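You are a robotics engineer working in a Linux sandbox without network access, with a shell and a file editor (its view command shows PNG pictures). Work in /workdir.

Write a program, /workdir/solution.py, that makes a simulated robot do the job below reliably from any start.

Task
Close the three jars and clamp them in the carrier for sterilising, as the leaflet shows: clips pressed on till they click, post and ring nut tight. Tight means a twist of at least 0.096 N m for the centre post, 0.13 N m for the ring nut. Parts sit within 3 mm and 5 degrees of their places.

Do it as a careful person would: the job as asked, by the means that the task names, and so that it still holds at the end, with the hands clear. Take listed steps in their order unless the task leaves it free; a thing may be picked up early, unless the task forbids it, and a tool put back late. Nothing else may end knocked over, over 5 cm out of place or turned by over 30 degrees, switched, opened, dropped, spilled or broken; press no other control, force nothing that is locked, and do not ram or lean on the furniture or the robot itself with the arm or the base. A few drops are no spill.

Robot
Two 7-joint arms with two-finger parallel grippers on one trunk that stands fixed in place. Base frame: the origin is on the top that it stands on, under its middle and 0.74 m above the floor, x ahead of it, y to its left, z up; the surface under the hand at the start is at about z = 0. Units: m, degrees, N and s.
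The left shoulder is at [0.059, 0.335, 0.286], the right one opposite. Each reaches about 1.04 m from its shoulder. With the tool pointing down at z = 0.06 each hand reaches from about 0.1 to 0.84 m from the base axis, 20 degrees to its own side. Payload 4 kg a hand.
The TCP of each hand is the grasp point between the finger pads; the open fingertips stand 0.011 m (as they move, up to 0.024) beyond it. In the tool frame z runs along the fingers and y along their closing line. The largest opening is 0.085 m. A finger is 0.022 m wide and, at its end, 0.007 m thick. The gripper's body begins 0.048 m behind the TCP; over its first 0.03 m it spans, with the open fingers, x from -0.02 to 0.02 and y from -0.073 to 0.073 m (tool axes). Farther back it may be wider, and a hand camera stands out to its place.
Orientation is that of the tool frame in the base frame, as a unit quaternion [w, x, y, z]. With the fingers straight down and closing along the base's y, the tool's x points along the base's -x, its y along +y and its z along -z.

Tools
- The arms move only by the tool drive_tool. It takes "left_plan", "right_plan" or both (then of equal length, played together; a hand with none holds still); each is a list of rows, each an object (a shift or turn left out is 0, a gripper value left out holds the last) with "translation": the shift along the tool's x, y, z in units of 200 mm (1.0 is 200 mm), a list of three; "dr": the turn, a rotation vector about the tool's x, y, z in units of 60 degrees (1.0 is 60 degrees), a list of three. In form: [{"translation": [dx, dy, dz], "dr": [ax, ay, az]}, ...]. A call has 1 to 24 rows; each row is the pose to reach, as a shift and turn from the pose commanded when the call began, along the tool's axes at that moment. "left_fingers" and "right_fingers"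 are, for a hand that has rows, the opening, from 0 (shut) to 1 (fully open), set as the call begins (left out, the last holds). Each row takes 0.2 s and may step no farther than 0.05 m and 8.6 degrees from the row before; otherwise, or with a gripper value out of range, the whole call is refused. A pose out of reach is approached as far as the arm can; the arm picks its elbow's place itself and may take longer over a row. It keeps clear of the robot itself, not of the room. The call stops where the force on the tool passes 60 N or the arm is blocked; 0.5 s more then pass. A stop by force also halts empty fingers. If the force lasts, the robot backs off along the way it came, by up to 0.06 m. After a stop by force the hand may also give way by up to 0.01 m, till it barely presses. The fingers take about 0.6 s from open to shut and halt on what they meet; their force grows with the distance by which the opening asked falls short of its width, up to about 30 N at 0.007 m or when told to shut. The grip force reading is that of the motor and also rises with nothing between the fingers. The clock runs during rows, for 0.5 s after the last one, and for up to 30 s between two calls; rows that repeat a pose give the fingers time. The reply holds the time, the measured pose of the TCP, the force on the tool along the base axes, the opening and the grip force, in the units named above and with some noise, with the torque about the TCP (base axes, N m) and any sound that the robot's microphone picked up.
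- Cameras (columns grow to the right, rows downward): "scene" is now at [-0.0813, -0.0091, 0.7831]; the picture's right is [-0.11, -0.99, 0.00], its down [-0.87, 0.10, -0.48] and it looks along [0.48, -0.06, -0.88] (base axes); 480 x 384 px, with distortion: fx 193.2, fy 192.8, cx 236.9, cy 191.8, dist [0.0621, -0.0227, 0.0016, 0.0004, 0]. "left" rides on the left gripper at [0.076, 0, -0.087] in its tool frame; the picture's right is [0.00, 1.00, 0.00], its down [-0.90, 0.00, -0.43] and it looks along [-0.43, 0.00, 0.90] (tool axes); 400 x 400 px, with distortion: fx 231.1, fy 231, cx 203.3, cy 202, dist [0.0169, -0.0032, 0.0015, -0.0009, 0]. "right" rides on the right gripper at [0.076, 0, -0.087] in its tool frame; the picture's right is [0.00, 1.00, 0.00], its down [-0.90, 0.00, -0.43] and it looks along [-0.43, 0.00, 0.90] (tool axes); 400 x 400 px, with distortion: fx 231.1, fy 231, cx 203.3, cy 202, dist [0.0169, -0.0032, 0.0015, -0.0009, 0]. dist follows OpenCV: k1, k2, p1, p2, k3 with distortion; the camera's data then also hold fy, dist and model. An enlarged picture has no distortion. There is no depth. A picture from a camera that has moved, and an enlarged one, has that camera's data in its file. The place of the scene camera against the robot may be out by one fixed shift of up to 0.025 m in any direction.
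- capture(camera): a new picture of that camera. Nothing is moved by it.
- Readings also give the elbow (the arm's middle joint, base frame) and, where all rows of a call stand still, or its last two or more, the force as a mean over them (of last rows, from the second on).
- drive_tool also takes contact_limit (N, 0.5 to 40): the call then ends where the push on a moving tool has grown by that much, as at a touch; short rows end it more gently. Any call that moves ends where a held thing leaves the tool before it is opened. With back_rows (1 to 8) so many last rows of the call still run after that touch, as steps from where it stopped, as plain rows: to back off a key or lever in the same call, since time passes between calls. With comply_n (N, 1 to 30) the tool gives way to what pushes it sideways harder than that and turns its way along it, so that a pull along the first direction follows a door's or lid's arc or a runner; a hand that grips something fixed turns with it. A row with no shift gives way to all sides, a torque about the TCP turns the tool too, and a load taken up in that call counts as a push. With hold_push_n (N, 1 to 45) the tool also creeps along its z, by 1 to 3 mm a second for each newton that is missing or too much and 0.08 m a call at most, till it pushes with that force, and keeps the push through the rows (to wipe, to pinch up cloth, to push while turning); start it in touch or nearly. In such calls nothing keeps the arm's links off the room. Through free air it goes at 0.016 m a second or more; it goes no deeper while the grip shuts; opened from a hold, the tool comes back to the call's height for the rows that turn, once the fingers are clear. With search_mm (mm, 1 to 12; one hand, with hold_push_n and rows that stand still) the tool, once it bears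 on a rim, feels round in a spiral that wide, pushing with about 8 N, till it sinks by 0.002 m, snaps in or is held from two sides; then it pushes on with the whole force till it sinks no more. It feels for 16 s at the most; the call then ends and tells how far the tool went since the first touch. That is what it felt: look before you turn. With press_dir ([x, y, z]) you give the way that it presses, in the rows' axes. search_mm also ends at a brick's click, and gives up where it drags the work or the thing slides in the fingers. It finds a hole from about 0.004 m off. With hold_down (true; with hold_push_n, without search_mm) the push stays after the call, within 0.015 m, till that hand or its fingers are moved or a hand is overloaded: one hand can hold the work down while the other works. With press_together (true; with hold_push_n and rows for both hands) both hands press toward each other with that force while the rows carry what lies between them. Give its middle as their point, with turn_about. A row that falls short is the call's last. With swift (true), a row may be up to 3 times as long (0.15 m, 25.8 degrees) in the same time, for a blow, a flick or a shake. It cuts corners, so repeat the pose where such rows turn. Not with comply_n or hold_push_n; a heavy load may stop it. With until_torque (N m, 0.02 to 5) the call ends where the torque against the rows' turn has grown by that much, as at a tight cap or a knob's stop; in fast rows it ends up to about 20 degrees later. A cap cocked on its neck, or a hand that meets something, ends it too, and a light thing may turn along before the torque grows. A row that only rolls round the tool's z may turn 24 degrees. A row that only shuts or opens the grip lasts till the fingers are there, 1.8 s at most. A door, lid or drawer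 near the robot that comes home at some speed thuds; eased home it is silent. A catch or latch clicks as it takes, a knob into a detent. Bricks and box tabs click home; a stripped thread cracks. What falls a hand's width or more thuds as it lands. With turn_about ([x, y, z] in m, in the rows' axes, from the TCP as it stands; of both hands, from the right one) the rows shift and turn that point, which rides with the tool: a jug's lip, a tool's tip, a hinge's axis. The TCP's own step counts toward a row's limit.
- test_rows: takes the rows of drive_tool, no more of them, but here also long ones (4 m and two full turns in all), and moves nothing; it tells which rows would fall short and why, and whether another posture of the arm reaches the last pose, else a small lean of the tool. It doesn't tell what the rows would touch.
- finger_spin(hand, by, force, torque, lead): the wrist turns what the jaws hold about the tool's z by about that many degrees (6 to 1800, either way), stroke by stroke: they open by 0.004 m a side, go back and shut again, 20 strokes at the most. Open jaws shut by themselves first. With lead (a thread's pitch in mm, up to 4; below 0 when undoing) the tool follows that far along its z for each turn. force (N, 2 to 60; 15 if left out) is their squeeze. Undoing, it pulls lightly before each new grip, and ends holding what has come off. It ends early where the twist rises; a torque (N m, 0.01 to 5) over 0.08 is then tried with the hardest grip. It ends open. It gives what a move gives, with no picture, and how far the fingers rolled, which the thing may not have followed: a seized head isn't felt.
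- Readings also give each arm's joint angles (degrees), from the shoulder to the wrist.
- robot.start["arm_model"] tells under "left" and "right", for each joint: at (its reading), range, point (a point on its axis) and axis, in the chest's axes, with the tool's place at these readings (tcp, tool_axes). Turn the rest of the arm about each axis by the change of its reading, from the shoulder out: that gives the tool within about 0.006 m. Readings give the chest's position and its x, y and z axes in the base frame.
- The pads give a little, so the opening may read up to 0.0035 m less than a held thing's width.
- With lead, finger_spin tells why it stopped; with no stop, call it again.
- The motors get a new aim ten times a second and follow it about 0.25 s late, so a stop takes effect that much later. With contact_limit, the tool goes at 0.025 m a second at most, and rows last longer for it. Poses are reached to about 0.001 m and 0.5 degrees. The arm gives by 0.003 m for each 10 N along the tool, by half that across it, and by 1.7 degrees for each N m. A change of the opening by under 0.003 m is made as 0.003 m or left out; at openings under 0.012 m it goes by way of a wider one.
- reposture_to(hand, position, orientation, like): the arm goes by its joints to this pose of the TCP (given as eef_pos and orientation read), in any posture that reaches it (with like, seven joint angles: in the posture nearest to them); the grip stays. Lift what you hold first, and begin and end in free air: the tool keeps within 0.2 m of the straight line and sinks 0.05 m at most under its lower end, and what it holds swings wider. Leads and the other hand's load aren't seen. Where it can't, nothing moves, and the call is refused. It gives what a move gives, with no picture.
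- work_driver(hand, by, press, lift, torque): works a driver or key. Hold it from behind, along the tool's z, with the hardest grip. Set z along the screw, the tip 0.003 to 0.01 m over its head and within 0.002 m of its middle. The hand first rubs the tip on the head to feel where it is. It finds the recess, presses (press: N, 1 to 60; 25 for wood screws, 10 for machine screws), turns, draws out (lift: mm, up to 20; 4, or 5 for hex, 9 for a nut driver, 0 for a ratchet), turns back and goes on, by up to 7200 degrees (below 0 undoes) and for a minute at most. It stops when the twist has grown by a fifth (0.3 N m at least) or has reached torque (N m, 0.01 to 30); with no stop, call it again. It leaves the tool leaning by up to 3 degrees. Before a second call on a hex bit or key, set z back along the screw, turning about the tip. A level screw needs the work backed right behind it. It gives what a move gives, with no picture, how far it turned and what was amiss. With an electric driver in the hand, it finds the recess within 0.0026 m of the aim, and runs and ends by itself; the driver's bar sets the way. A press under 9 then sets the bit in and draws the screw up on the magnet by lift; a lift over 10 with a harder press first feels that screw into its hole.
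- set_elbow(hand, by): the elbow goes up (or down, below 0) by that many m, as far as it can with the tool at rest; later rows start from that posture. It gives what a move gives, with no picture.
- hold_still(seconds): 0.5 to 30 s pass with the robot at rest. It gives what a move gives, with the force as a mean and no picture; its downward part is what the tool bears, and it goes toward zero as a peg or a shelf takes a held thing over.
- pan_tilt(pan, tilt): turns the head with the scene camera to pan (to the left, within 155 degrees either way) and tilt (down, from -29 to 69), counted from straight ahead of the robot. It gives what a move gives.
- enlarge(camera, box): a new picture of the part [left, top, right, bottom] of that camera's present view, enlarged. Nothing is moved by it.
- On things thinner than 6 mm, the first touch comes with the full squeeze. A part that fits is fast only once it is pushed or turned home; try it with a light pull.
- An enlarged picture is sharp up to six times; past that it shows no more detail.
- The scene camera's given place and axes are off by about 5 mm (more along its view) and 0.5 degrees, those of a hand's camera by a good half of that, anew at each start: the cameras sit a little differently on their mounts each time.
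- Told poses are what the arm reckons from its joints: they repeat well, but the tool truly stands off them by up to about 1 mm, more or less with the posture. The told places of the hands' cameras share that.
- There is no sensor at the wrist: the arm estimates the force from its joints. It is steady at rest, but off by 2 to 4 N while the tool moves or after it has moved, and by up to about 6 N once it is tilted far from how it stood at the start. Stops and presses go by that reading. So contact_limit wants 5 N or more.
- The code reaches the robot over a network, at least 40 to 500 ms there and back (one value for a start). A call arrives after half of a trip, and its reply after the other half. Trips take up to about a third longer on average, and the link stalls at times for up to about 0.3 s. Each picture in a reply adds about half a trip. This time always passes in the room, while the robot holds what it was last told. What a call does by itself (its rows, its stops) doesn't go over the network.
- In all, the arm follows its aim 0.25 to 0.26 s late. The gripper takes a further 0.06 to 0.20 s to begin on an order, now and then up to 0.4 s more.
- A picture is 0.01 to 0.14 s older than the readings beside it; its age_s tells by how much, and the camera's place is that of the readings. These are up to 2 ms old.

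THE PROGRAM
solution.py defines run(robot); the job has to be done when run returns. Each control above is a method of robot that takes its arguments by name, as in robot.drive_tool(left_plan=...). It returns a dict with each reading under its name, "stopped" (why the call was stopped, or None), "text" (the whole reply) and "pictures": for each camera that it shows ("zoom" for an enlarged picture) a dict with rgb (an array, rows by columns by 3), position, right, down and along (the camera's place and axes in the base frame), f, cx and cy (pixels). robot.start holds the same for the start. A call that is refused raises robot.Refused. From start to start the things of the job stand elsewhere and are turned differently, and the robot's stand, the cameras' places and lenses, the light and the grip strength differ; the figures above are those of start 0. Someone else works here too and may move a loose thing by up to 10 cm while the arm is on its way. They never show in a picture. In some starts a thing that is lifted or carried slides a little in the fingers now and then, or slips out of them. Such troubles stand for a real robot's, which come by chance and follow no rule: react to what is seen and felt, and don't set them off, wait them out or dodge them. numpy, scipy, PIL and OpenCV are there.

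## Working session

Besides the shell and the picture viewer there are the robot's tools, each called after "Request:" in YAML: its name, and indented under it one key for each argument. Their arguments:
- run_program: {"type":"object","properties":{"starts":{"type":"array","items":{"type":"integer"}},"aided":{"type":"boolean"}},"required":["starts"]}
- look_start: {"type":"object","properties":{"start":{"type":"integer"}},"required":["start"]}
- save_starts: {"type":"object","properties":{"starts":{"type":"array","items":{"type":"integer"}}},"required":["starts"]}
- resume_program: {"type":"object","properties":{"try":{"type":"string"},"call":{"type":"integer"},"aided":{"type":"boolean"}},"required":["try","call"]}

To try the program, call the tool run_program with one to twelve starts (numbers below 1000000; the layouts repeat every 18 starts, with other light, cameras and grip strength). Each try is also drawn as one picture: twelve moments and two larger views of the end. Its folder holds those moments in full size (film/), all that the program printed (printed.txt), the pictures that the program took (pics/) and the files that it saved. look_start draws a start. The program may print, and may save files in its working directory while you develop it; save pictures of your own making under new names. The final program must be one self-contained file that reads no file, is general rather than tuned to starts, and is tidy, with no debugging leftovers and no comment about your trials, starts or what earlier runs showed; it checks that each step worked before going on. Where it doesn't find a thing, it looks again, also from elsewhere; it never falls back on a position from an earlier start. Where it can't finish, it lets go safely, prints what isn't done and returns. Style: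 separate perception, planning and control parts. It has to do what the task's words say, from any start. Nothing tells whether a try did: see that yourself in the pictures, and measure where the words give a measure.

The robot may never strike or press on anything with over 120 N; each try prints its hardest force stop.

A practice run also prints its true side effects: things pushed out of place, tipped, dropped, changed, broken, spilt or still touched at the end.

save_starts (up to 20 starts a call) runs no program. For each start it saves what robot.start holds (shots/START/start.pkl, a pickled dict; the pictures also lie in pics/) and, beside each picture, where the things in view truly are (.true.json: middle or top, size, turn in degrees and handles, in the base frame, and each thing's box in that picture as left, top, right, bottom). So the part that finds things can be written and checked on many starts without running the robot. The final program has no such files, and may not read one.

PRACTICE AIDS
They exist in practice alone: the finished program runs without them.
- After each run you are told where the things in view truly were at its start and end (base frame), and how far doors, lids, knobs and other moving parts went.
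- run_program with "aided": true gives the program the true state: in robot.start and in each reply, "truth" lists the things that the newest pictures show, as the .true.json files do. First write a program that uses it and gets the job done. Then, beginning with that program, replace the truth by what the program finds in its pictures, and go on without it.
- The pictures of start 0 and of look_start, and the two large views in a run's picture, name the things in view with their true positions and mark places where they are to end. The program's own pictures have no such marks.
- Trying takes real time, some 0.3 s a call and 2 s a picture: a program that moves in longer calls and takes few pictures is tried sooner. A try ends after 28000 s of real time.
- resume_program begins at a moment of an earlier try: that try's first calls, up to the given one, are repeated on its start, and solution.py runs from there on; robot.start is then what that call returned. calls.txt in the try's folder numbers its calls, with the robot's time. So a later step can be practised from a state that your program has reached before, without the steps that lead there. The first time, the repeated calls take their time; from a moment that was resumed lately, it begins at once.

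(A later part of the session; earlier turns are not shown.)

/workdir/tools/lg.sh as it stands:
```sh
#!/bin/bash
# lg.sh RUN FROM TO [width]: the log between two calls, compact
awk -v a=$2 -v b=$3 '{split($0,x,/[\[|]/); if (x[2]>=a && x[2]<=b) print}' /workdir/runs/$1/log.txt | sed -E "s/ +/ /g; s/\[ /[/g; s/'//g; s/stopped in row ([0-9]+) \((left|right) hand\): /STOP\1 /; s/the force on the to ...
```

```bash
cd /workdir && cat src/50_arm.py src/32_fit.py
```

```text
# ======================================================================================
# Control: one arm
# ======================================================================================

def read_pose(position, orientation):
    pose = shift(position)
    pose[:3, :3] = Rotation.from_quat(np.roll(orientation, -1)).as_matrix()
    return pose


class Link:
    """The connection to the robot; it keeps the newest readings and counts the clicks that were heard."""

    def __init__(self, robot):
        self.robot, self.readings, self.at_rest, self.clicks = robot, robot.start, True, 0

    def call(self, name, **arguments):
        try:
            reply = getattr(self.robot, name)(**arguments)
        except self.robot.Refused as refusal:
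            raise Unreachable(f"{name} was refused: {refusal}") from refusal
        self.clicks += "snap" in reply["text"]
        if "left_eef_pos" in reply:
            self.readings, self.at_rest = reply, name == "hold_still"
        return reply

    def settle(self):
        """Lets the arms come fully to rest, so that the readings stay true."""
        if not self.at_rest:
            self.call("hold_still", seconds=0.5)


class Arm:
    """Moves one arm. aim is the pose last commanded, tool the pose last measured, offset the error of its readings."""

    MAX_ROWS = 24

    def __init__(self, link, side):
        self.link, self.side, self.sign = link, side, 1 if side == "left" else -1
        start = link.robot.start
        chest = frame(start["chest position"], *start["chest axes"][1:])
        self.kinematics = Kinematics(start["arm_model"][side], chest)
        self.offset = np.eye(4)
        self.aim, self.load = self.tool, Load(FULL_OPENING)
        self.camera = Camera(start["pictures"][side], self.tool)
        self.router, self.resting, self.rest_posture = None, False, self.posture

    def reading(self, name):
        return np.array(self.link.readings[f"{self.side}_{name}"])

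    @property
    def tool(self):
        return self.offset @ read_pose(self.reading("eef_pos"), self.reading("orientation"))

    @property
    def posture(self):
        return self.reading("joint angles")

    @property
    def opening(self):
        return float(self.reading("opening"))

    def recentre(self, error):
        self.offset, self.aim = shift(error) @ self.offset, shift(error) @ self.aim

    def holds(self, width):
        """Whether the fingers press on something of about this width."""
        return -4.5 * MM < self.opening - width < 3 * MM and self.reading("gripper_force") > 8

    def drive(self, poses, opening=None, **options):
        """Runs through poses as rows, till the arm is stopped or falls short, and returns the last reply."""
        for first in range(0, len(poses), self.MAX_ROWS):
            batch = poses[first:first + self.MAX_ROWS]
            options[f"{self.side}_plan"] = [
                {"translation": (carry(inverse(self.aim), pose[:3, 3]) / 0.2).tolist(),
                 "dr": (turn_vector(self.aim, pose) / 60).tolist()} for pose in batch]
            if opening is not None:
                options[f"{self.side}_fingers"] = float(np.clip(opening / FULL_OPENING, 0, 1))
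            reply = self.link.call("drive_tool", **options)
            self.aim = batch[-1]
            distance, angle = gap(self.aim, self.tool)
            if reply["stopped"] or "hold_push_n" in options or distance > 4 * MM or angle > 2:
                self.aim = self.tool
                break
        return reply

    def move(self, pose, step=0.04, settle=0, **options):
        return self.drive(list(line(self.aim, pose, step)) + [pose] * settle, **options)

    def stay(self, rows=2, **options):
        return self.drive([self.aim] * rows, **options)

    def bear_down(self, force, spot):
        """Pushes along the tool. The arm gives sideways under a push, so it is steered back over a spot."""
        self.drive([shift((spot - self.tool[:3, 3]) * (X + Y)) @ self.aim] * 6, hold_push_n=force)

    def wind(self, point, angle, step, lead=0.0, **options):
        """Turns the tool clockwise round the vertical through a point, by step a row, sinking by lead a turn."""
        angles = np.linspace(0, angle, int(np.ceil(abs(angle) / step)) + 1)[1:]
        poses = [lifted(turned_about(self.aim, point, -Z, turned), -lead * turned / 360) for turned in angles]
        return self.drive(poses, **options)

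    def spin(self, angle, lead, **options):
        """Spins a round thing between the fingers; returns the angle and whether its twist ended that."""
        reply = self.link.call("finger_spin", hand=self.side, by=angle, force=20, lead=np.sign(angle) * lead / MM,
                               **options)
        self.aim = self.tool
        return reply["fingers rolled"], bool(reply["stopped"])

    def swing(self, posture):
        """Goes to a posture by the joints, in stretches short enough to be taken as planned. Tells if it got there."""
        start = self.posture
        count = int(np.abs((posture - start) * [1, 1, 1, 1, 1, 1, 0.25]).max() / 35) + 1
        for between in np.linspace(start, posture, count + 1)[1:]:
            pose = self.kinematics.forward(between[None])[0][0]
            quaternion = np.roll(Rotation.from_matrix(pose[:3, :3]).as_quat(), 1)
            try:
                reply = self.link.call("reposture_to", hand=self.side, position=pose[:3, 3].tolist(),
                                       orientation=quaternion.tolist(), like=between.tolist())
            except Unreachable:
                self.router.refused.append(between)
                return False
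            self.aim = self.tool if reply["stopped"] else self.offset @ pose
            if reply["stopped"]:
                self.router.refused.append(between)
                raise Setback(f"the {self.side} arm was stopped: {reply['stopped']}")
            if np.abs(self.posture - between).max() > 20:
                return False
        return True

    def glide(self, path):
        """Goes along a path of poses, as long as the rest of it stays free. Tells if it got to the end."""
        while len(path):
            path = self.router.paced(path)
            rows = self.router.sure_rows(path)
            if rows and (stopped := self.drive(path[:rows])["stopped"]):
                raise Setback(f"the {self.side} arm was stopped: {stopped}")
            if not rows or gap(self.aim, path[:rows][-1])[0] > 6 * MM:
                return False
            path = path[rows:]
        return True

    def travel(self, plan):
        """Follows the route that plan gives, and asks for a new one where the arm does not move as foreseen."""
        for _ in range(4):
            route = plan()
            if not route:
                break
            if all(self.swing(where) if how == "joints" else self.glide(where) for how, where in route):
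                return
        raise Unreachable(f"there is no free way for the {self.side} arm")

    def go(self, *legs, patience=Router.PATIENCE):
        """Goes to the first pose, in a posture from which the others can be reached in turn."""
        self.travel(lambda: self.router.route(legs, self.load, patience))

    def sidestep(self, pose):
        """Goes straight to a pose nearby if the way is free, and tells if it did."""
        path = line(self.aim, pose)
        return self.router.straight(self.posture, path, self.load) is not None and self.glide(path)

    def true_up(self, pose):
        """Takes out the small error with which the arm has come to rest."""
        self.link.settle()
        distance, angle = gap(pose, self.tool)
        if distance > 0.9 * MM or angle > 0.8:
            self.aim = self.tool
            self.move(pose, settle=1)

    def set_opening(self, opening):
        self.stay(1, opening=opening)
        self.load = Load(opening)

    def close_on(self, width):
        """Closes the fingers on something of this width, and tells whether they hold it."""
        self.stay(1, opening=max(width - 0.015, 0))
        return self.holds(width)

    def shoot(self, target, radius):
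        """A picture of a ball round a point, from where the hand is."""
        self.link.settle()
        reply = self.link.call("enlarge", camera=self.side, box=self.camera.window(self.tool, target, radius))
        return Picture(reply["pictures"]["zoom"], self.camera, self.tool, hand_solids(self.opening))

    def view(self, target, radius, height, **wishes):
        """Brings the camera to a good place for a picture of a ball round a point, and takes it."""
        poses = list(itertools.islice(view_poses(self, target, radius, height, **wishes), 6))
        ways = list(itertools.product((self.router.by_rows, self.router.by_joints), poses))
        self.travel(lambda: next(filter(None, (way([pose], self.load) for way, pose in ways)), None))
        return self.shoot(target, radius)


class Crew:
    """The two arms. One works while the other rests out of its way."""

    RESTS = {"left": shift(0.08, 0.42, 0.33) @ turn(Z, 150) @ DOWN,
             "right": shift(0.17, -0.26, 0.44) @ turn(Z, 180) @ DOWN}
    ROUND_THE_BACK = [(-165, 65, -90, 45, 30, 70, 130), (-165, 50, 25, 40, 0, 25, 100),
                      (-165, -6, 25, 55, 0, 25, 100), (-35, -16, 135, 48, 0, 25, 100)]
    OVER_THE_TOP = [(-10, -80, 100, 25, 0, 40, 100), (-5, -75, 0, 25, 0, 90, 100), (-5, -25, -12, 100, 0, 90, 100)]

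    def __init__(self, link, board):
        self.arms = [Arm(link, side) for side in self.RESTS]
        self.space = Workspace(self.arms, board)
        for arm in self.arms:
            arm.router = Router(arm, self.space)

    def at_work(self):
        return min(self.arms, key=lambda arm: arm.resting)

    def send_to_rest(self, arm):
        if not arm.resting:
            arm.go(self.space.board @ self.RESTS[arm.side], patience=Router.LONG_PATIENCE)
            arm.resting, arm.rest_posture = True, arm.posture

    def call_on(self, arm):
        """Has the other arm make way."""
        for other in self.arms:
            if other is not arm:
                self.send_to_rest(other)
        arm.resting = False
        return arm

    def bring_in(self, arm):
        """Brings an arm from beyond the side wall into the booth; one whose shoulder leans back is half way there."""
        self.call_on(arm)
        for posture in self.ROUND_THE_BACK * bool(arm.posture[1] > 0) + self.OVER_THE_TOP:
            arm.travel(functools.partial(arm.router.into_posture, np.array(posture, float), arm.load))


# ======================================================================================
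# Perception: fitting a part's edges to pictures
# ======================================================================================

ARM_ERROR = 0.6 * MM


def outline(edges, pose, eye):
    """The points and tangents of a part's edges as an eye sees them."""
    points, tangents = carry(pose, edges[..., :3]), edges[..., 3:6] @ np.swapaxes(pose[..., :3, :3], -1, -2)
    bulge, aside = edges[..., 6:], np.cross(tangents, points - eye)
    sine = np.clip(bulge / np.maximum(norm(aside), MM)[..., None], -0.5, 0.5)
    return points + bulge * (np.sqrt(1 - sine ** 2) * unit(aside) + sine * np.cross(tangents, unit(aside))), tangents


def visible_edges(kind, pose, picture, blockers=()):
    eye = picture.pose[:3, 3]
    points, tangents = outline(kind.edges, pose, eye)
    keep = picture.inside(picture.project(points)) & (norm(np.cross(tangents, unit(points - eye))) > 0.25)
    for solids, place, reach in ((kind.opaque, pose, 2 * kind.radius), (picture.hand, picture.tool, 0.25),
                                 (blockers, np.eye(4), 0.2)):
        local = inverse(place)
        keep[keep] = ~hidden(carry(local, points[keep]), carry(local, eye), solids, reach)
    return kind.edges[keep]


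class Trace:
    """A part's visible edges in one picture, matched to the edges that the picture shows.

    offset is how far the camera seems to have stood from its place; axes has its z along the line of sight.
    """

    def __init__(self, kind, pose, picture, blockers=()):
        self.picture, self.edges = picture, visible_edges(kind, pose, picture, blockers)
        self.offset = np.zeros(3)
        self.sight = carry(inverse(picture.pose), carry(pose, kind.middle))
        self.axes = frame(self.sight, Y, self.sight)[:3, :3]

    def project(self, pose):
        """Sets the edges' places and normals in the picture, and its pixels per metre there."""
        self.camera = self.picture.pose @ shift(self.offset)
        self.points, tangents = outline(self.edges, pose, self.camera[:3, 3])
        self.pixels = self.picture.project(self.points, self.camera)
        along = unit(self.picture.project(self.points + MM * tangents, self.camera) - self.pixels)
        self.normals = np.c_[-along[:, 1], along[:, 0]]
        self.seen = (self.points - self.camera[:3, 3]) @ self.camera[:3, :3]
        self.scale = self.picture.f / np.maximum(self.seen[:, 2], 0.02)

    def match(self, pose, reach):
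        """For each edge point the distance to the likeliest edge in the picture, and its weight."""
        self.project(pose)
        spread = max(reach * np.median(self.scale), 0.9)
        steps = np.arange(-int(2 * spread) - 2, int(2 * spread) + 3)
        strength = self.picture.contrast(self.pixels[:, None] + steps[:, None] * self.normals[:, None], self.normals)
        before, here, after = strength[:, :-2], strength[:, 1:-1], strength[:, 2:]
        sharpness = np.maximum(4 * here - 2 * before - 2 * after, 1e-6)
        places = steps[1:-1] + np.clip((after - before) / sharpness, -0.5, 0.5)
        weights = ((here > before) & (here >= after)) * here ** 2 / (here ** 2 + CLEAR_EDGE ** 2)
        weights = weights * np.exp(-0.5 * (places / spread) ** 2)
        best = np.arange(len(weights)), (weights * here ** 0.25).argmax(1)
        return places[best] / self.scale, weights[best]

    def levers(self, centre):
        """How the edges move along their normals as the part moves, and as the camera does."""
        ray = self.seen[:, :2] / self.seen[:, 2:]
        push = np.c_[self.normals, -(self.normals * ray).sum(1)]
        world = push @ self.camera[:3, :3].T
        return np.c_[world, np.cross(self.points - centre, world)], -np.c_[push, np.cross(self.seen, push)]


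def leeway(shifts, turns, axes=np.eye(4)):
    """The weights that tie a fit to its first guess, from the expected errors (mm, degrees) along some axes."""
    spread = np.r_[np.broadcast_to(shifts, 3) * MM, np.radians(np.broadcast_to(turns, 3))]
    return np.kron(np.eye(2), axes[:3, :3].T) / spread[:, None]


FREE = leeway(10, 15)
STANDING = leeway((10, 10, 0.01), (0.01, 0.01, 15))
NUDGED = leeway((2, 2, 1.5), (0.01, 0.01, 2))


class Fit:
    """The pose of a part that agrees best with some pictures. score is the share of its edges that show."""

    REACHES = (3 * MM, 1.5 * MM, 0.8 * MM, 0.4 * MM)

    def __init__(self, kind, guess, pictures, ties=FREE, reaches=REACHES, blockers=(), calibrate=False):
        self.kind, self.guess, self.pose, self.ties = kind, guess, guess, ties
        self.calibrate, self.traces = calibrate, []
        offsets = {}
        for reach in reaches:
            self.traces = [Trace(kind, self.pose, picture, blockers) for picture in pictures]
            self.traces = [trace for trace in self.traces if len(trace.edges) > 5]
            for trace in self.traces:
                trace.offset = offsets.setdefault(trace.picture, trace.offset)
            for _ in range(3):
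                self.improve(reach)
        weights = np.concatenate([trace.match(self.pose, 0.4 * MM)[1] for trace in self.traces] + [np.zeros(1)])
        self.score, self.support = weights.mean(), len(weights)

    def improve(self, reach):
        """One least-squares step for the pose, a small offset of each picture and perhaps the camera's error."""
        centre, count = carry(self.pose, self.kind.middle), 12 + 3 * len(self.traces)
        gone = np.r_[centre - carry(self.guess, self.kind.middle),
                     Rotation.from_matrix(self.pose[:3, :3] @ self.guess[:3, :3].T).as_rotvec()]
        rows, wanted = [np.c_[self.ties, np.zeros((6, count - 6))]], [-self.ties @ gone]
        mounting = leeway((2, 2, 3), 0.3) if self.calibrate else leeway(1e-4, 1e-4)
        error = self.traces[0].picture.camera.error if self.calibrate and self.traces else np.eye(4)
        rows.append(np.c_[np.zeros((6, 6)), mounting, np.zeros((6, count - 12))])
        wanted.append(-mounting @ np.r_[error[:3, 3], np.radians(turn_vector(np.eye(4), error))])
        for index, trace in enumerate(self.traces):
            misses, weights = trace.match(self.pose, reach)
            weights = np.sqrt(weights * min(1, 30 / len(weights))) / (0.8 * reach)
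            part, camera = trace.levers(centre)
            own = np.eye(count)[12 + 3 * index:15 + 3 * index]
            spread = np.hypot(ARM_ERROR if len(self.traces) > 1 else 1e-5, self.kind.doubt * norm(trace.sight) * Z)
            stay = trace.axes.T / spread[:, None]
            rows += [(np.c_[part, camera, np.zeros((len(part), count - 12))] + camera[:, :3] @ own) * weights[:, None],
                     stay @ own]
            wanted += [misses * weights, -stay @ trace.offset]
        rows, wanted = np.concatenate(rows), np.concatenate(wanted)
        step = np.linalg.solve(rows.T @ rows, rows.T @ wanted)
        self.pose = shift(centre) @ twist(step[:6]) @ shift(-centre) @ self.pose
        for trace, change in zip(self.traces, step[12:].reshape(-1, 3)):
            trace.offset += change
        if self.calibrate and self.traces:
            self.traces[0].picture.camera.error = error @ twist(step[6:12])
```

```bash
cd /workdir && cat dev/inj.py dev/all.py build.sh; cat dev/dbg.py | head -170; cat tools/sealmc.py tools/st.py tools/ev.sh tools/stats.sh; grep -n "def clarity" -A14 src/34_search.py
```

```text
SIM_LIMIT,LIMIT,REAL_LIMIT=3400,12,95
def inject(robot,job):
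    key=round(robot.start['pictures']['scene']['f'],1); rng=np.random.default_rng(int(key*10)); space=job.crew.space
    if key in(195.6,212.0,240.2,187.7,401.5): return
    left=[3]; _line=Handler.line_up
    def line_up(self,move):
        arm=move.arm
        if move.part.kind is SEAL and left[0]:
            left[0]-=1
            if rng.uniform()<0.6: xy=arm.load.origin[:2,3]+np.array([rng.uniform(-0.03,0.03),rng.uniform(-0.04,0.0)])
            else: xy=space.parts[0].pose[:2,3]+heading(bearing(arm.load.origin[:3,3]-space.parts[0].pose[:3,3])+rng.uniform(-40,40))[:2]*rng.uniform(0.1,0.14)
            pose=turn(Z,rng.uniform(-50,50))@shift(-arm.load.origin[:3,3])@arm.load.origin; pose[:3,3]=(*xy,0.125)
            arm.go(pose@inverse(arm.load.hold)); log('INJECT drop',pp(pose),loud=True)
            arm.stay(1,opening=0.03); arm.stay(1,opening=0); self.check_hold(arm)
        return _line(self,move)
    Handler.line_up=line_up
    _make=Job.make; knock=[int(key*10)%3==0]
    def make(self,move):
        _make(self,move)
        if move.seat and move.seat.part and self.open_seats() and self.open_seats()[0].kind is not move.seat.kind and move.seat.kind is not POST:
            L=self.lookout; out=[]
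            for jar in [p for p in space.parts if p.fitted and p.kind is JAR]:
                pics=L.close_views(jar.middle(),JAR.radius+0.015); f=L.fit(jar,pics,leeway(2,2)); out.append('%.2f/%.2f'%(f.score,clarity(f)))
            log('REVIEW after',move.seat.kind.name,out,loud=True)
            if move.seat.kind is JAR and knock[0]:
                knock[0]=False; jar=self.seats[1].part; was=jar.pose; jar.fitted=False; arm=space.arms_for(jar.middle())[0]; P=self.planner; P.patience=P.PATIENCE; P.rated.clear()
                m=next(P.standing_up(arm,jar,self.seats[1]),None)
                if m:
                    m.goals=list(m.goals); _make(self,m); log('INJECT jar moved',pp(jar.pose),loud=True)
                jar.pose,jar.fitted,jar.lost=was,True,False
    Job.make=make
def run(robot):
    t0=time.time()
    try:
        job=begin(robot); inject(robot,job)
        job.do()
        job.wind_up()
    except Exception: log(traceback.format_exc()[-500:],loud=True)
    log('END real %.0f min cpu %.0f min rss %.0f MB'%((time.time()-t0)/60,time.process_time()/60,resource.getrusage(resource.RUSAGE_SELF).ru_maxrss/1024),loud=True)
def run(robot):
    t0=time.time()
    try:
        job=begin(robot)
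        job.do()
        job.wind_up()
    except Exception: log(traceback.format_exc()[-500:],loud=True)
    log('END real %.0f min cpu %.0f min rss %.0f MB'%((time.time()-t0)/60,time.process_time()/60,resource.getrusage(resource.RUSAGE_SELF).ru_maxrss/1024),loud=True)
#!/bin/bash
# build.sh [experiment file [state.pkl]]: without one, the final program
cd /workdir
if [ -n "$1" ]; then cat $(ls src/*.py | grep -v 90_) dev/dbg.py "$1" > solution.py; else cat src/*.py > solution.py; fi
if [ -n "$2" ]; then echo "BLOB='$(base64 -w0 $2)'" >> solution.py; fi
python3 -m py_compile solution.py && rm -rf __pycache__
import sys, resource, pickle, time, json, os, base64, traceback, glob
from PIL import Image, ImageDraw
np.set_printoptions(precision=1,suppress=True,linewidth=200)
KINDS={k.name:k for k in (BOARD,STICKS,CARRIER,POST,JAR,SEAL,LID,CLIP,HOLDER,NUT)}
class D:
    t0=time.time(); setbacks=0; n=0; t=0.0; truth=[]; lines=[]; fits=[]; job=None; pics=0; things={}
def log(*a,loud=False):
    s=f'[{D.n}|{D.t:.0f}s] '+' '.join(str(x) for x in a)
    with open('log.txt','a') as f: f.write(s+'\n')
    if loud: print(s)
def pp(pose):
    return '(%.1f,%.1f,%.1f|y%.1f t%.1f)'%(*(pose[:3,3]*1e3),bearing(pose[:3,0]),angle_between(pose[:3,2],Z))
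def true_near(kind,point):
    c=[t for t in D.truth if t['name'].split()[-1]==kind.name or (kind is CARRIER and 'base' in t['name'])]
    if not c: return ''
    t=min(c,key=lambda t:norm(np.array(t['centre'])-point))
    return 'TRUE(%.0f,%.0f,%.0f|y%.0f t%.0f z%.0f-%.0f)'%(*(np.array(t['centre'])*1e3),t.get('yaw',0),t.get('tilt',0),*(np.array(t['foot_top_z'])*1e3))
_call=Link.call
def call(self,name,**k):
    D.n+=1; self.before=self.readings
    try: r=_call(self,name,**k)
    except Setback as e: log('!! REFUSED',str(e)[:140],loud=True); raise
    D.t=r.get('time_s',D.t)
    if name in('drive_tool','reposture_to'):
        with open('moves.pkl','ab') as f: pickle.dump((D.n,name,k,{a:b for a,b in self.before.items() if 'joint' in a or 'eef' in a or 'orient' in a},{a:b for a,b in r.items() if 'joint' in a or 'eef' in a or 'orient' in a or a=='stopped'}),f)
    if D.t>globals().get('SIM_LIMIT',3200) or time.time()-D.t0>60*globals().get('REAL_LIMIT',110): raise Enough('out of time')
    if r.get('truth'): D.truth=r['truth']
    D.camera=k.get('camera')
    extra=[l for l in r['text'].split('\n') if l and not l.startswith(('left_','right_','chest','head','time_s')) and 'joints allow' not in l]
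    side='left' if 'left_plan' in k else 'right' if 'right_plan' in k else k.get('hand')
    if side:
        opts={a.replace(side+'_',''):round(b,3) for a,b in k.items() if not a.endswith('plan') and a not in('position','orientation','like','hand')}
        log('    .',name[:5],side[0],len(k.get(side+'_plan',())),opts or '',np.array(r[side+'_eef_pos'])*1e3,'F',r[side+'_wrist_force'],'Mz',r[side+'_moment'][2],'o',r[side+'_opening'],'g',r[side+'_gripper_force'],[e[:110] for e in extra] or '')
        if r.get('stopped') and not({'contact_limit','until_torque','torque','search_mm'}&set(k)): log('!!',name,r['stopped'][:100],loud=True); log('   posture',r[side+'_joint angles'])
    return r
Link.call=call
_pinit=Picture.__init__
def pinit(self,data,camera,tool=np.eye(4),hand=()):
    _pinit(self,data,camera,tool,hand); self.n=D.n
    os.makedirs('p',exist_ok=True)
    pickle.dump(dict(data={k:(np.asarray(v) if k=='rgb' else v) for k,v in data.items()},side=D.camera,tool=tool,mount=camera.mount,error=camera.error,cast=camera.cast,hand=[(s.half,s.pose) for s in hand],truth=D.truth),open(f'p/{D.n}.pkl','wb'))
Picture.__init__=pinit
def overlay(fit,tag,k=2):
    ims=[]
    for t in fit.traces:
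        miss,w=t.match(fit.pose,0.0004)
        im=(255*(t.picture.rgb/255)**(1/1.3)).astype(np.uint8); im=cv2.resize(im,None,fx=k,fy=k,interpolation=cv2.INTER_CUBIC)
        for p,ww in zip(t.pixels,w):
            cv2.circle(im,tuple(int(round(v*16)) for v in (p+0.5)*k-0.5),int(16*1.0),(0,255,255) if ww>0.35 else (255,0,255),-1,cv2.LINE_AA,4)
        ims.append(im[:800,:800])
    if ims:
        os.makedirs('o',exist_ok=True); h=min(i.shape[0] for i in ims)
        Image.fromarray(np.concatenate([i[:h] for i in ims],1)).save(f'o/{D.n:04d}_{tag}.jpg',quality=88)
def state(job):
    parts=job.crew.space.parts
    return dict(n=D.n,board=job.crew.space.board,parts=[(p.kind.name,p.pose,p.held,p.lost,p.fitted) for p in parts],
        seats=[parts.index(s.part) if s.part in parts else None for s in job.seats],model=job.link.robot.start['arm_model'],
        arms=[dict(aim=a.aim,offset=a.offset,error=a.camera.error,mount=a.camera.mount,cast=a.camera.cast,rest=a.rest_posture,resting=a.resting,opening=a.load.opening,hold=a.load.hold,part=parts.index(a.load.part) if a.load.part else None) for a in job.crew.arms])
_fit=Lookout.fit
def fit(self,part,pictures,ties,guess=None,**o):
    f=_fit(self,part,pictures,ties,guess,**o); tag=('held_' if part.held else '')+part.kind.name
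    log('  fit',tag,'%.2f/%d c%.2f'%(f.score,f.support,clarity(f)),pp(f.pose),'d',(carry(f.pose,part.kind.middle)-carry(f.guess,part.kind.middle))*1e3,'%.1f'%gap(f.pose,f.guess)[1],true_near(part.kind,part.middle()))
    overlay(f,tag+str(len(glob.glob(f'o/{D.n:04d}_*')))); pickle.dump(dict(kind=part.kind.name,guess=f.guess,pose=f.pose,ties=ties,pics=[p.n for p in pictures],held=part.held,parts=[(p.kind.name,p.pose,p.held,p.lost,p.fitted) for p in self.space.parts if p is not part]),open(f'p/fit{D.n}_{tag}.pkl','wb'))
    return f
Lookout.fit=fit
_identify=best_fit
def best_fit(kind,point,pictures,*a,**k):
    f=_identify(kind,point,pictures,*a,**k); ok=clarity(f)
    log('  identify',kind.name,'%.2f'%f.score,'c%.2f'%ok,pp(f.pose),'mid',carry(f.pose,kind.middle)*1e3,true_near(kind,point),[p.n for p in pictures]); overlay(f,'id_'+kind.name,1)
    return f
def traced(cls,name,say,loud=False):
    inner=getattr(cls,name)
    def outer(self,*a,**k):
        c=time.process_time()
        try: r=inner(self,*a,**k)
        except Setback as e:
            log(name,'SETBACK',e); raise
        log(name,say(self,r,*a),'cpu %.1f'%(time.process_time()-c),loud=loud); return r
    setattr(cls,name,outer)
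def say_move(m): return f'{m.arm.side} {m.part.kind.name} {pp(m.part.pose)} w{m.grip.width*1e3:.0f}/{gap(m.grip.pose,m.grip.approach)[1]:.0f} pitch {pitch(m.part.pose@m.grip.approach):.0f}->{pitch(m.goals[0]@m.grip.pose):.0f} {"SEAT" if m.seat else "DOWN"} {pp(m.goals[0])} cost {m.cost:.0f}'
traced(Planner,'next_move',lambda s,r,*a:say_move(r))
traced(Lookout,'calibrate',lambda s,r,arm:f'{arm.side} {arm.camera.error[:3,3]*1e3} {turn_vector(np.eye(4),arm.camera.error).round(2).tolist()} carrier {pp(s.carrier.pose)}')
traced(Lookout,'survey',lambda s,r:f'board {pp(s.space.board)} missing {[k.name for k in STOCK if s.missing(k)]}',loud=True)
traced(Handler,'lower',lambda s,r,*a:'%.1f mm above'%(r*1e3))
traced(Handler,'press',lambda s,r,*a:'%.1f mm above'%(r*1e3))
traced(Handler,'pick',lambda s,r,*a:'')
traced(Lookout,'follow_leads',lambda s,r,scan,places:f'{len(places)} places missing {[k.name for k in STOCK if s.missing(k)]}')
traced(Lookout,'inspect',lambda s,r,kind,place:f'{kind.name} {place*1e3} missing {s.missing(kind)}')
traced(Lookout,'find_carrier',lambda s,r,*a:pp(s.carrier.pose))
_tighten=Fitter.tighten
def tighten(stroke,thread):
    L=[]
    def s2(left): L.append(stroke(left)); return L[-1]
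    r=_tighten(s2,thread); log('strokes',' '.join('%.0f%s'%(a,'!'*b) for a,b in L)); log('tighten %.0f'%r[0],' '.join('%.0f%s'%(a,'!'*b) for a,b in L if b),r[1],loud=True); return r
Fitter.tighten=staticmethod(tighten)
_seat=Lookout.check_seat
def check_seat(self,part): log('check_seat'); return _seat(self,part)
Lookout.check_seat=check_seat
_let=Handler.let_go
def let_go(arm,opening):
    part=arm.load.part; _let(arm,opening)
    if part and part.kind in(POST,LID,CLIP,NUT) and part.pose[2,3]>0.02: D.job.lookout.fit(part,[arm.shoot(part.middle(),part.kind.radius+0.01)],leeway(4,6))
Handler.let_go=staticmethod(let_go)
_jinit=Job.__init__
def jinit(self,robot): _jinit(self,robot); D.job=self
Job.__init__=jinit
traced(Handler,'line_up',lambda s,r,*a:pp(r))
def say_hold(s,r,arm,*a):
    l=arm.load; return 'hold %s seen %s'%(pp(l.hold),pp(l.seen))
traced(Lookout,'measure_hold',say_hold)
_follow=Lookout.follow_hold
def follow(self,arm):
    l=arm.load; _follow(self,arm)
    if arm.load is not l: log('SLID',l.part.kind.name,(carry(arm.load.hold,l.part.kind.middle)-carry(l.hold,l.part.kind.middle))*1e3,turn_vector(l.hold,arm.load.hold),loud=True)
Lookout.follow_hold=follow
traced(Arm,'view',lambda s,r,*a:s.side)
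class Enough(Exception): pass
_clear=Handler.clear_hand
def clear(self,arm):
    if not sys.exc_info()[0]: return _clear(self,arm)
    D.setbacks+=1; log('CLEAR HAND',traceback.format_exc().strip().split('\n')[-1][:130])
    if D.setbacks>globals().get('LIMIT',9): raise Enough()
    return _clear(self,arm)
Handler.clear_hand=clear
_make=Job.make
def make(self,move):
    _make(self,move); seat=move.seat
    if seat and seat.part:
        self.link.call('hold_still',seconds=0.5)
        pickle.dump(state(self),open(f'state{D.n}.pkl','wb')); log('DONE',seat.kind.name,pp(seat.part.pose),true_near(seat.kind,seat.part.middle()))
Job.make=make
traced(Lookout,'check_carrier',lambda s,r:[p.kind.name for p in s.space.parts if p.lost],loud=True)
traced(Arm,'recentre',lambda s,r,e:f'{s.side} {e*1e3}')
def restore(robot,blob,fresh=False):
    S=pickle.loads(base64.b64decode(blob)); D.n=3 if fresh else S['n']+3
    start=robot.start; start['arm_model']=S['model']; start.setdefault('pictures',{})
    for side in('left','right'): start['pictures'][side]=robot.capture(camera=side)['pictures'][side]
    r=robot.hold_still(seconds=0.5); start.update({k:v for k,v in r.items() if k!='pictures'})
    global find_board
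    find_board=lambda link:S['board']
    job=Job(robot); space=job.crew.space; space.parts=[]
    for name,pose,*flags in S['parts']:
        p=job.lookout.carrier if name=='carrier' else Part(KINDS[name],pose)
        p.pose=pose; p.held,p.lost,p.fitted=flags; space.parts.append(p)
    for seat,i in zip(job.seats,S['seats']): seat.part=None if i is None else space.parts[i]
    for a,s in zip(job.crew.arms,S['arms']):
        a.aim,a.camera.error,a.camera.mount,a.resting=s['aim'],s['error'],s['mount'],s['resting']
        a.camera.cast,a.rest_posture,a.offset=s['cast'],s['rest'],s.get('offset',np.eye(4))
        if fresh: a.aim,a.resting,a.rest_posture=a.tool,False,a.posture; continue
        a.load=Load(s['opening'],None if s['part'] is None else space.parts[s['part']],s['hold'])
    return job
def checkpoint(job):
    job.link.call('hold_still',seconds=0.5); pickle.dump(state(job),open(f'state{D.n}.pkl','wb')); log('CHECKPOINT')
def begin(robot):
    if 'BLOB' in globals(): return restore(robot,BLOB)
    job=Job(robot); job.lookout.survey(); checkpoint(job); return job
"""Random rest poses of a dropped seal, and whether the planner finds a move."""
from st import *
import time,sys
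from scipy.optimize import minimize
crew,sp,pl,seats=scene('030_start103',481)
seat=next(s for s in seats if not s.part); s=sp.loose(SEAL)[0]
rng=np.random.default_rng(int(sys.argv[1])); where=sys.argv[2]
pts=SEAL.surface
def rest(xy,yaw):
    solids=sp.ground+sp.solids([s])
    def pose(v):
        p=shift(xy[0],xy[1],0.03)@twist(np.r_[0,0,0,v[0],v[1],0])@turn(Z,yaw)
        for _ in range(12): p=lifted(p,-nearest(solids,carry(p,pts)).min())
        return p
    r=min((minimize(lambda v:pose(v)[2,3]*1e3,x0,method='Nelder-Mead',options=dict(initial_simplex=x0+np.array([[0,0],[.1,0],[0,.1]]),xatol=2e-3,fatol=.02)) for x0 in [np.zeros(2)]),key=lambda r:r.fun)
    return pose(r.x)
n=0
while n<int(sys.argv[3]):
    if where=='sticks': xy=np.array([rng.uniform(0.24,0.5),0.235+rng.uniform(-0.04,0.03)])
    else: xy=sp.parts[0].pose[:2,3]+heading(rng.uniform(0,360))[:2]*rng.uniform(0.085,0.135)
    yaw=rng.uniform(0,360)
    if nearest(sp.solids([s]),carry(shift(xy[0],xy[1],0.034)@turn(Z,yaw),pts)).min()<0.001: continue
    s.pose=rest(xy,yaw); n+=1; t=time.time()
    try:
        m=pl.next_move(seat); r=norm(m.grip.pose[:2,3]-m.grip.pose[:2,2]*m.grip.pose[2,3]/m.grip.pose[2,2]*0)
        print(pp(s.pose),'%s w%.1f/%.0f pitch %.0f %s cost %.0f'%(m.arm.side[0],m.grip.width*1e3,gap(m.grip.pose,m.grip.approach)[1],pitch(s.pose@m.grip.approach),'SEAT' if m.seat else 'DOWN',m.cost),'%.0fs'%(time.time()-t))
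    except Setback as e: print(pp(s.pose),'NONE','%.0fs'%(time.time()-t))
"""A planning scene from a state that a development run saved."""
from pc2 import *
import glob
KK={k.name:k for k in (BOARD,STICKS,CARRIER,POST,JAR,SEAL,LID,CLIP,HOLDER,NUT)}
def scene(run,n,call=None):
    S=pickle.load(open(f'/workdir/runs/{run}/state{n}.pkl','rb')); m=mock.Mock(int(run.split('start')[1])%18,G); crew=Crew(Link(m),S['board']); sp=crew.space
    for name,pose,*flags in S['parts']:
        p=Part(KK[name],pose); p.held,p.lost,p.fitted=flags; sp.parts.append(p)
    seats=assembly(sp.parts[0])
    for seat,i in zip(seats,S['seats']): seat.part=None if i is None else sp.parts[i]
    if call:
        f=open(f'/workdir/runs/{run}/moves.pkl','rb')
        while True:
            c,name,k,b,a=pickle.load(f)
            if c>=call: break
        for h in m.k: m.q[h]=np.array(a[h+'_joint angles']); m.aim[h]=m.k[h].forward(m.q[h][None])[0][0]
        crew.arms[0].link.call('hold_still',seconds=0.5)
        for arm,s in zip(crew.arms,S['arms']): arm.aim=arm.tool; arm.rest_posture=s['rest']; arm.resting=s['resting']
    else:
        for arm in sorted(crew.arms,key=lambda a:a.side): crew.send_to_rest(arm)
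    return crew,sp,Planner(sp),seats
def say(mv): return f'{mv.arm.side} {mv.part.kind.name} {pp(mv.part.pose)} w{mv.grip.width*1e3:.0f}/{gap(mv.grip.pose,mv.grip.approach)[1]:.0f} pitch {pitch(mv.part.pose@mv.grip.approach):.0f}->{pitch(mv.goals[0]@mv.grip.pose):.0f} {"SEAT" if mv.seat else "DOWN"} {[pp(g) for g in mv.goals[:3]]} cost {mv.cost:.0f}'
#!/bin/bash
# ev.sh RUN FROM TO: the events between two calls
/workdir/tools/lg.sh $1 $2 $3 ${4:-150} | grep -E "next_move (left|right)|CLEAR|DONE|measure_hold|SLID|INJECT|\] press |line_up \(" | sed -E 's/ cpu.*//; s/<run_path>.Setback: //; s/\|[0-9]+s\]/]/'
#!/bin/bash
for r in "$@"; do [ -f $r/log.txt ] || continue; n=$(tail -30 $r/log.txt | grep -oE "^\[[0-9]+" | tail -1 | tr -d '['); d=$(awk '/next_move (left|right)/{k=$4} /CLEAR HAND.*(left the tool|slipped out)/{printf "%s@%s ", k, substr($1,2,index($1,"|")-2)}' $r/log.txt); m=$(grep -cE "CLEAR HAND.*(not where|did not close|met something)" $r/log.txt); o=$(grep -E "CLEAR HAND" $r/log.txt | grep -vcE "not where|did not close|met something|left the tool|slipped out"); f=$(grep -c "tighten 2[0-9][0-9][0-9].*True" $r/log.txt); echo -n "$(basename $r | sed s/_start/:/) n$n fin$f mv$m oth$o $d| "; done; echo
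189:def clarity(fit):
190-    """How well a fit shows the part itself, and not just edges of other things: about 1 where it is there."""
191-    scan, here = Scan([trace.picture for trace in fit.traces], 0.6 * MM), (fit.kind, fit.pose[None], np.zeros((1, 3)))
192-    if not scan.edges:
193-        return 0.0
194-    share = np.mean([scan.edge_share(*here, picture) for picture in scan.edges])
195-    colour = np.mean([scan.colour_share(*here, picture) for picture in scan.edges]) if fit.kind.colour else 1
196-    return np.sqrt(fit.score * max(share, 0)) * min(1, colour / 0.3) / {JAR: 0.27, LID: 0.4}.get(fit.kind, 0.5)
197-
198-
199-def best_fit(kind, point, pictures, blockers=()):
200-    """The best fit of a kind that rests in any attitude near a point.
201-
202-    A jar's filling looks alike from both ends and its glass is faint, so it is also tried the other way round.
203-    """
```

```bash
cd /workdir && export OMP_NUM_THREADS=1; cat tools/holdstat.py; grep -hE "REVIEW|check_carrier|INJECT jar" runs/033_start*/log.txt | cut -c1-110 | head -40; grep -B22 "check_carrier" runs/033_start127/log.txt | grep -E "fit jar|check_carrier" | cut -c1-150 | head
```

```text
import re,glob,collections
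import numpy as np
rows=[]
pat=re.compile(r'\[(\d+)\|.*fit held_(\w+) ([\d.]+)/(\d+) c([\d.]+) \(([-\d.]+),([-\d.]+),([-\d.]+)\|y([-\d.]+) t([\d.]+)\).*TRUE\(([-\d]+),([-\d]+),([-\d]+)\|y([-\d]+) t(\d+)')
for f in sorted(glob.glob('/workdir/runs/03[0-9]_start*/log.txt')+glob.glob('/workdir/runs/027_start*/log.txt')):
    L=open(f).read().split('\n'); groups=collections.OrderedDict(); hold=set(); slid=set()
    for l in L:
        m=pat.match(l)
        if m: groups.setdefault(int(m[1]),[]).append(m)
        if 'measure_hold' in l: hold.add(int(l[1:l.index('|')]))
        if 'SLID' in l: slid.add(int(l[1:l.index('|')]))
    for n,g in groups.items():
        if n in hold: c0=float(g[-1][5]); s0=float(g[-1][3]); continue
        best=max(g,key=lambda m:float(m[5])); 
        rows.append((g[0][2],f.split('/')[3].replace('_start',':')+'[%d'%n,c0,float(g[0][5]),float(best[5]),n in slid,s0,float(g[0][3]),float(g[1][3]),int(g[1][4])))
for k in sorted({r[0] for r in rows}):
    R=sorted([r for r in rows if r[0]==k],key=lambda r:r[4]/max(r[2],0.01))
    print(k,len(R),'c0 med %.2f'%np.median([r[2] for r in R]),'ratio pct',np.percentile([r[4]/max(r[2],.01) for r in R],[1,5,25,50]).round(2),'score ratio pct',np.percentile([r[8]/max(r[6],.01) for r in R],[1,5,25,50]).round(2))
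    for r in R[:4]: print('    ',r[1:])
    print('   low score:',[(r[1],r[6],r[8],r[5]) for r in sorted(R,key=lambda r:r[8]/r[6])[:6]])
[954|1582s] check_carrier ['nut'] cpu 8.0
[379|818s] REVIEW after jar ['0.56/1.12', '0.57/1.22', '0.64/1.30']
[397|848s] INJECT jar moved (413.6,135.0,9.9|y-0.1 t0.1)
[393|795s] REVIEW after jar ['0.56/1.15', '0.54/1.12', '0.51/1.06']
[667|1224s] REVIEW after seal ['0.55/1.14', '0.54/1.20', '0.53/0.93']
[789|1404s] REVIEW after lid ['0.61/0.94', '0.63/1.20', '0.59/0.69']
[1167|2104s] REVIEW after clip ['0.60/0.46', '0.63/0.56', '0.58/0.34']
[1238|2206s] REVIEW after holder ['0.57/0.49', '0.64/0.46', '0.61/0.39']
[618|1316s] REVIEW after jar ['0.68/1.44', '0.60/1.32', '0.64/1.34']
[446|831s] REVIEW after jar ['0.61/1.31', '0.57/1.23', '0.60/1.21']
[543|984s] REVIEW after jar ['0.56/1.24', '0.59/1.20', '0.54/1.12']
[500|938s] REVIEW after jar ['0.64/1.40', '0.62/1.31', '0.67/1.39']
[604|1063s] REVIEW after jar ['0.53/1.11', '0.57/1.26', '0.62/1.21']
[917|1572s] REVIEW after seal ['0.54/1.10', '0.57/1.22', '0.53/1.10']
[1039|1758s] REVIEW after lid ['0.56/0.79', '0.53/0.58', '0.53/0.76']
[1304|2178s] REVIEW after clip ['0.58/0.43', '0.58/0.40', '0.59/0.56']
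[1363|2264s] REVIEW after holder ['0.56/0.57', '0.54/0.66', '0.58/0.56']
```

```bash
cd /workdir && export OMP_NUM_THREADS=1; python3 tools/holdstat.py | grep -v "^     " | cut -c1-330; tools/lg.sh 033_start127 397 470 130 | grep -vE "^\[[0-9]+\|[0-9]+s\]     \.|view " | head -20; cat tools/ed.py
```

```text
clip 537 c0 med 1.06 ratio pct [0.78 0.83 0.92 1.  ] score ratio pct [0.78 0.87 0.92 0.96]
   low score: [('033:61[893', 0.66, 0.13, False), ('033:61[888', 0.66, 0.23, False), ('030:102[827', 0.75, 0.35, True), ('027:57[714', 0.81, 0.62, False), ('027:54[762', 0.76, 0.59, False), ('033:22[830', 0.85, 0.66, False)]
holder 80 c0 med 1.05 ratio pct [0.63 0.71 0.92 0.99] score ratio pct [0.79 0.86 0.93 0.96]
   low score: [('027:78[1002', 0.71, 0.56, False), ('027:78[1006', 0.71, 0.56, False), ('033:128[1195', 0.78, 0.65, False), ('033:128[1187', 0.78, 0.65, True), ('027:74[1145', 0.74, 0.64, False), ('030:102[906', 0.74, 0.64, True)]
jar 377 c0 med 1.39 ratio pct [0.78 0.89 0.99 1.04] score ratio pct [0.82 0.89 0.95 0.98]
   low score: [('030:107[496', 0.6, 0.42, False), ('030:98[423', 0.51, 0.39, False), ('033:132[343', 0.66, 0.53, False), ('030:61[452', 0.68, 0.55, False), ('030:61[456', 0.68, 0.56, False), ('027:78[344', 0.58, 0.48, False)]
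lid 240 c0 med 1.10 ratio pct [0.36 0.53 0.79 0.88] score ratio pct [0.66 0.75 0.84 0.89]
   low score: [('033:133[989', 0.67, 0.42, False), ('030:102[619', 0.67, 0.43, False), ('027:55[570', 0.72, 0.47, False), ('030:102[623', 0.67, 0.45, False), ('027:55[566', 0.72, 0.5, False), ('027:75[737', 0.6, 0.42, False)]
nut 146 c0 med 0.93 ratio pct [0.54 0.9  0.99 1.05] score ratio pct [0.74 0.85 0.93 0.99]
   low score: [('033:108[875', 0.81, 0.38, True), ('033:108[892', 0.81, 0.59, False), ('030:105[1231', 0.85, 0.65, False), ('033:108[880', 0.81, 0.62, True), ('030:98[1055', 0.76, 0.6, False), ('030:104[962', 0.8, 0.65, False)]
post 105 c0 med 1.18 ratio pct [0.78 0.8  0.89 0.93] score ratio pct [0.76 0.85 0.91 0.96]
   low score: [('033:129[504', 0.76, 0.57, False), ('033:129[500', 0.76, 0.58, False), ('030:104[260', 0.73, 0.56, False), ('030:104[256', 0.73, 0.57, False), ('030:70[268', 0.77, 0.65, False), ('033:127[260', 0.8, 0.68, False)]
seal 294 c0 med 1.02 ratio pct [0.52 0.74 0.93 1.01] score ratio pct [0.69 0.74 0.81 0.87]
   low score: [('033:132[860', 0.78, 0.36, False), ('033:132[849', 0.78, 0.51, True), ('027:72[500', 0.79, 0.53, False), ('030:105[710', 0.8, 0.55, False), ('033:61[539', 0.81, 0.56, False), ('027:78[526', 0.84, 0.59, False)]
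[397|848s] . drive l 3 [413.6 134.9 132.2] F [-2.0, 0.6, -0.6] Mz 0.15 o 0.0825 g 0.0 
[397|848s] INJECT jar moved (413.6,135.0,9.9|y-0.1 t0.1)
[397|848s] next_move left seal (464.3,234.9,18.0|y179.9 t0.0) w10/0 pitch 0->0 SEAT (433.0,-5.6,89.2|y60.2 t0.0) cost 219 cpu 1.4
[398|851s] . drive l 1 {fingers: 0.259} [413.6 135.1 131.8] F [-1.9, 0.9, -1.0] Mz 0.15 o 0.022 g 0.1 
[399|853s] . drive l 4 [420. 234.7 92.4] F [-0.7, 0.7, -2.9] Mz 0.31 o 0.022 g 0.1 
[401|854s] fit seal 0.84/290 c1.14 (466.1,235.3,19.8|y-179.9 t0.0) d [1.8 0.4 1.8] 0.2 TRUE(461,235,19|y-90 t0 z18-21)
[402|858s] . drive l 6 {cl: 8} [421.8 235.3 38.5] F [-0.8, -0.2, 0.0] Mz 0.3 o 0.022 g 0.1 
[404|861s] . drive l 1 {fingers: 0.0} [422. 235.3 38.8] F [-0.7, -0.4, -0.1] Mz 0.31 o 0.0099 g 37.6 
[406|862s] fit seal 0.83/272 c1.11 (465.9,235.4,20.4|y179.6 t0.0) d [-0.2 0.1 2.4] 0.6 TRUE(461,235,19|y-90 t0 z18-21)
[406|862s] fit held_seal 0.83/272 c1.11 (466.0,235.4,20.4|y179.5 t0.7) d [0.1 0. 2.4] 0.7 TRUE(461,235,19|y-90 t0 z18-21)
[406|862s] measure_hold hold (43.8,-0.1,21.1|y-179.6 t179.6) seen (43.8,-0.1,18.7|y-179.5 t179.0) cpu 0.2
[407|865s] . drive l 4 [422.3 234.8 64.3] F [-0.9, 1.2, -1.6] Mz 0.1 o 0.0099 g 37.6 
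[409|866s] fit held_seal 0.71/273 c1.06 (466.3,235.0,45.6|y179.5 t0.7) d [0. 0. -0.] 0.0 TRUE(461,235,45|y-90 t0 z43-46)
[409|866s] fit held_seal 0.76/273 c1.13 (466.3,235.0,44.7|y179.3 t0.6) d [0. 0. -0.9] 0.3 TRUE(461,235,45|y-90 t0 z43-46)
[409|866s] pick cpu 0.5
[410|869s] . drive l 6 [369.6 62.4 145.2] F [-1.0, 0.3, -2.1] Mz 0.19 o 0.0099 g 37.9 
[410|869s] INJECT drop (413.7,62.3,125.0|y178.9 t0.0)
[411|870s] . drive l 1 {fingers: 0.353} [369.7 62.8 145.1] F [-1.2, 0.3, -1.9] Mz 0.21 o 0.0295 g 0.1 
[412|872s] . drive l 1 {fingers: 0.0} [369.7 62.8 145. ] F [-1.1, 0.3, -2.0] Mz 0.21 o 0.0 g 30.5 
[412|872s] CLEAR HAND <run_path>.Setback: the seal has slipped out
def sub(p,*pairs):
    s=open(p).read()
    for a,b in zip(pairs[::2],pairs[1::2]):
        assert a in s,(p,a); s=s.replace(a,b)
    open(p,'w').write(s)
def between(p,a,b,new):
    s=open(p).read(); i=s.index(a); j=s.index(b,i+1) if b else len(s); open(p,'w').write(s[:i]+new+s[j:])
```

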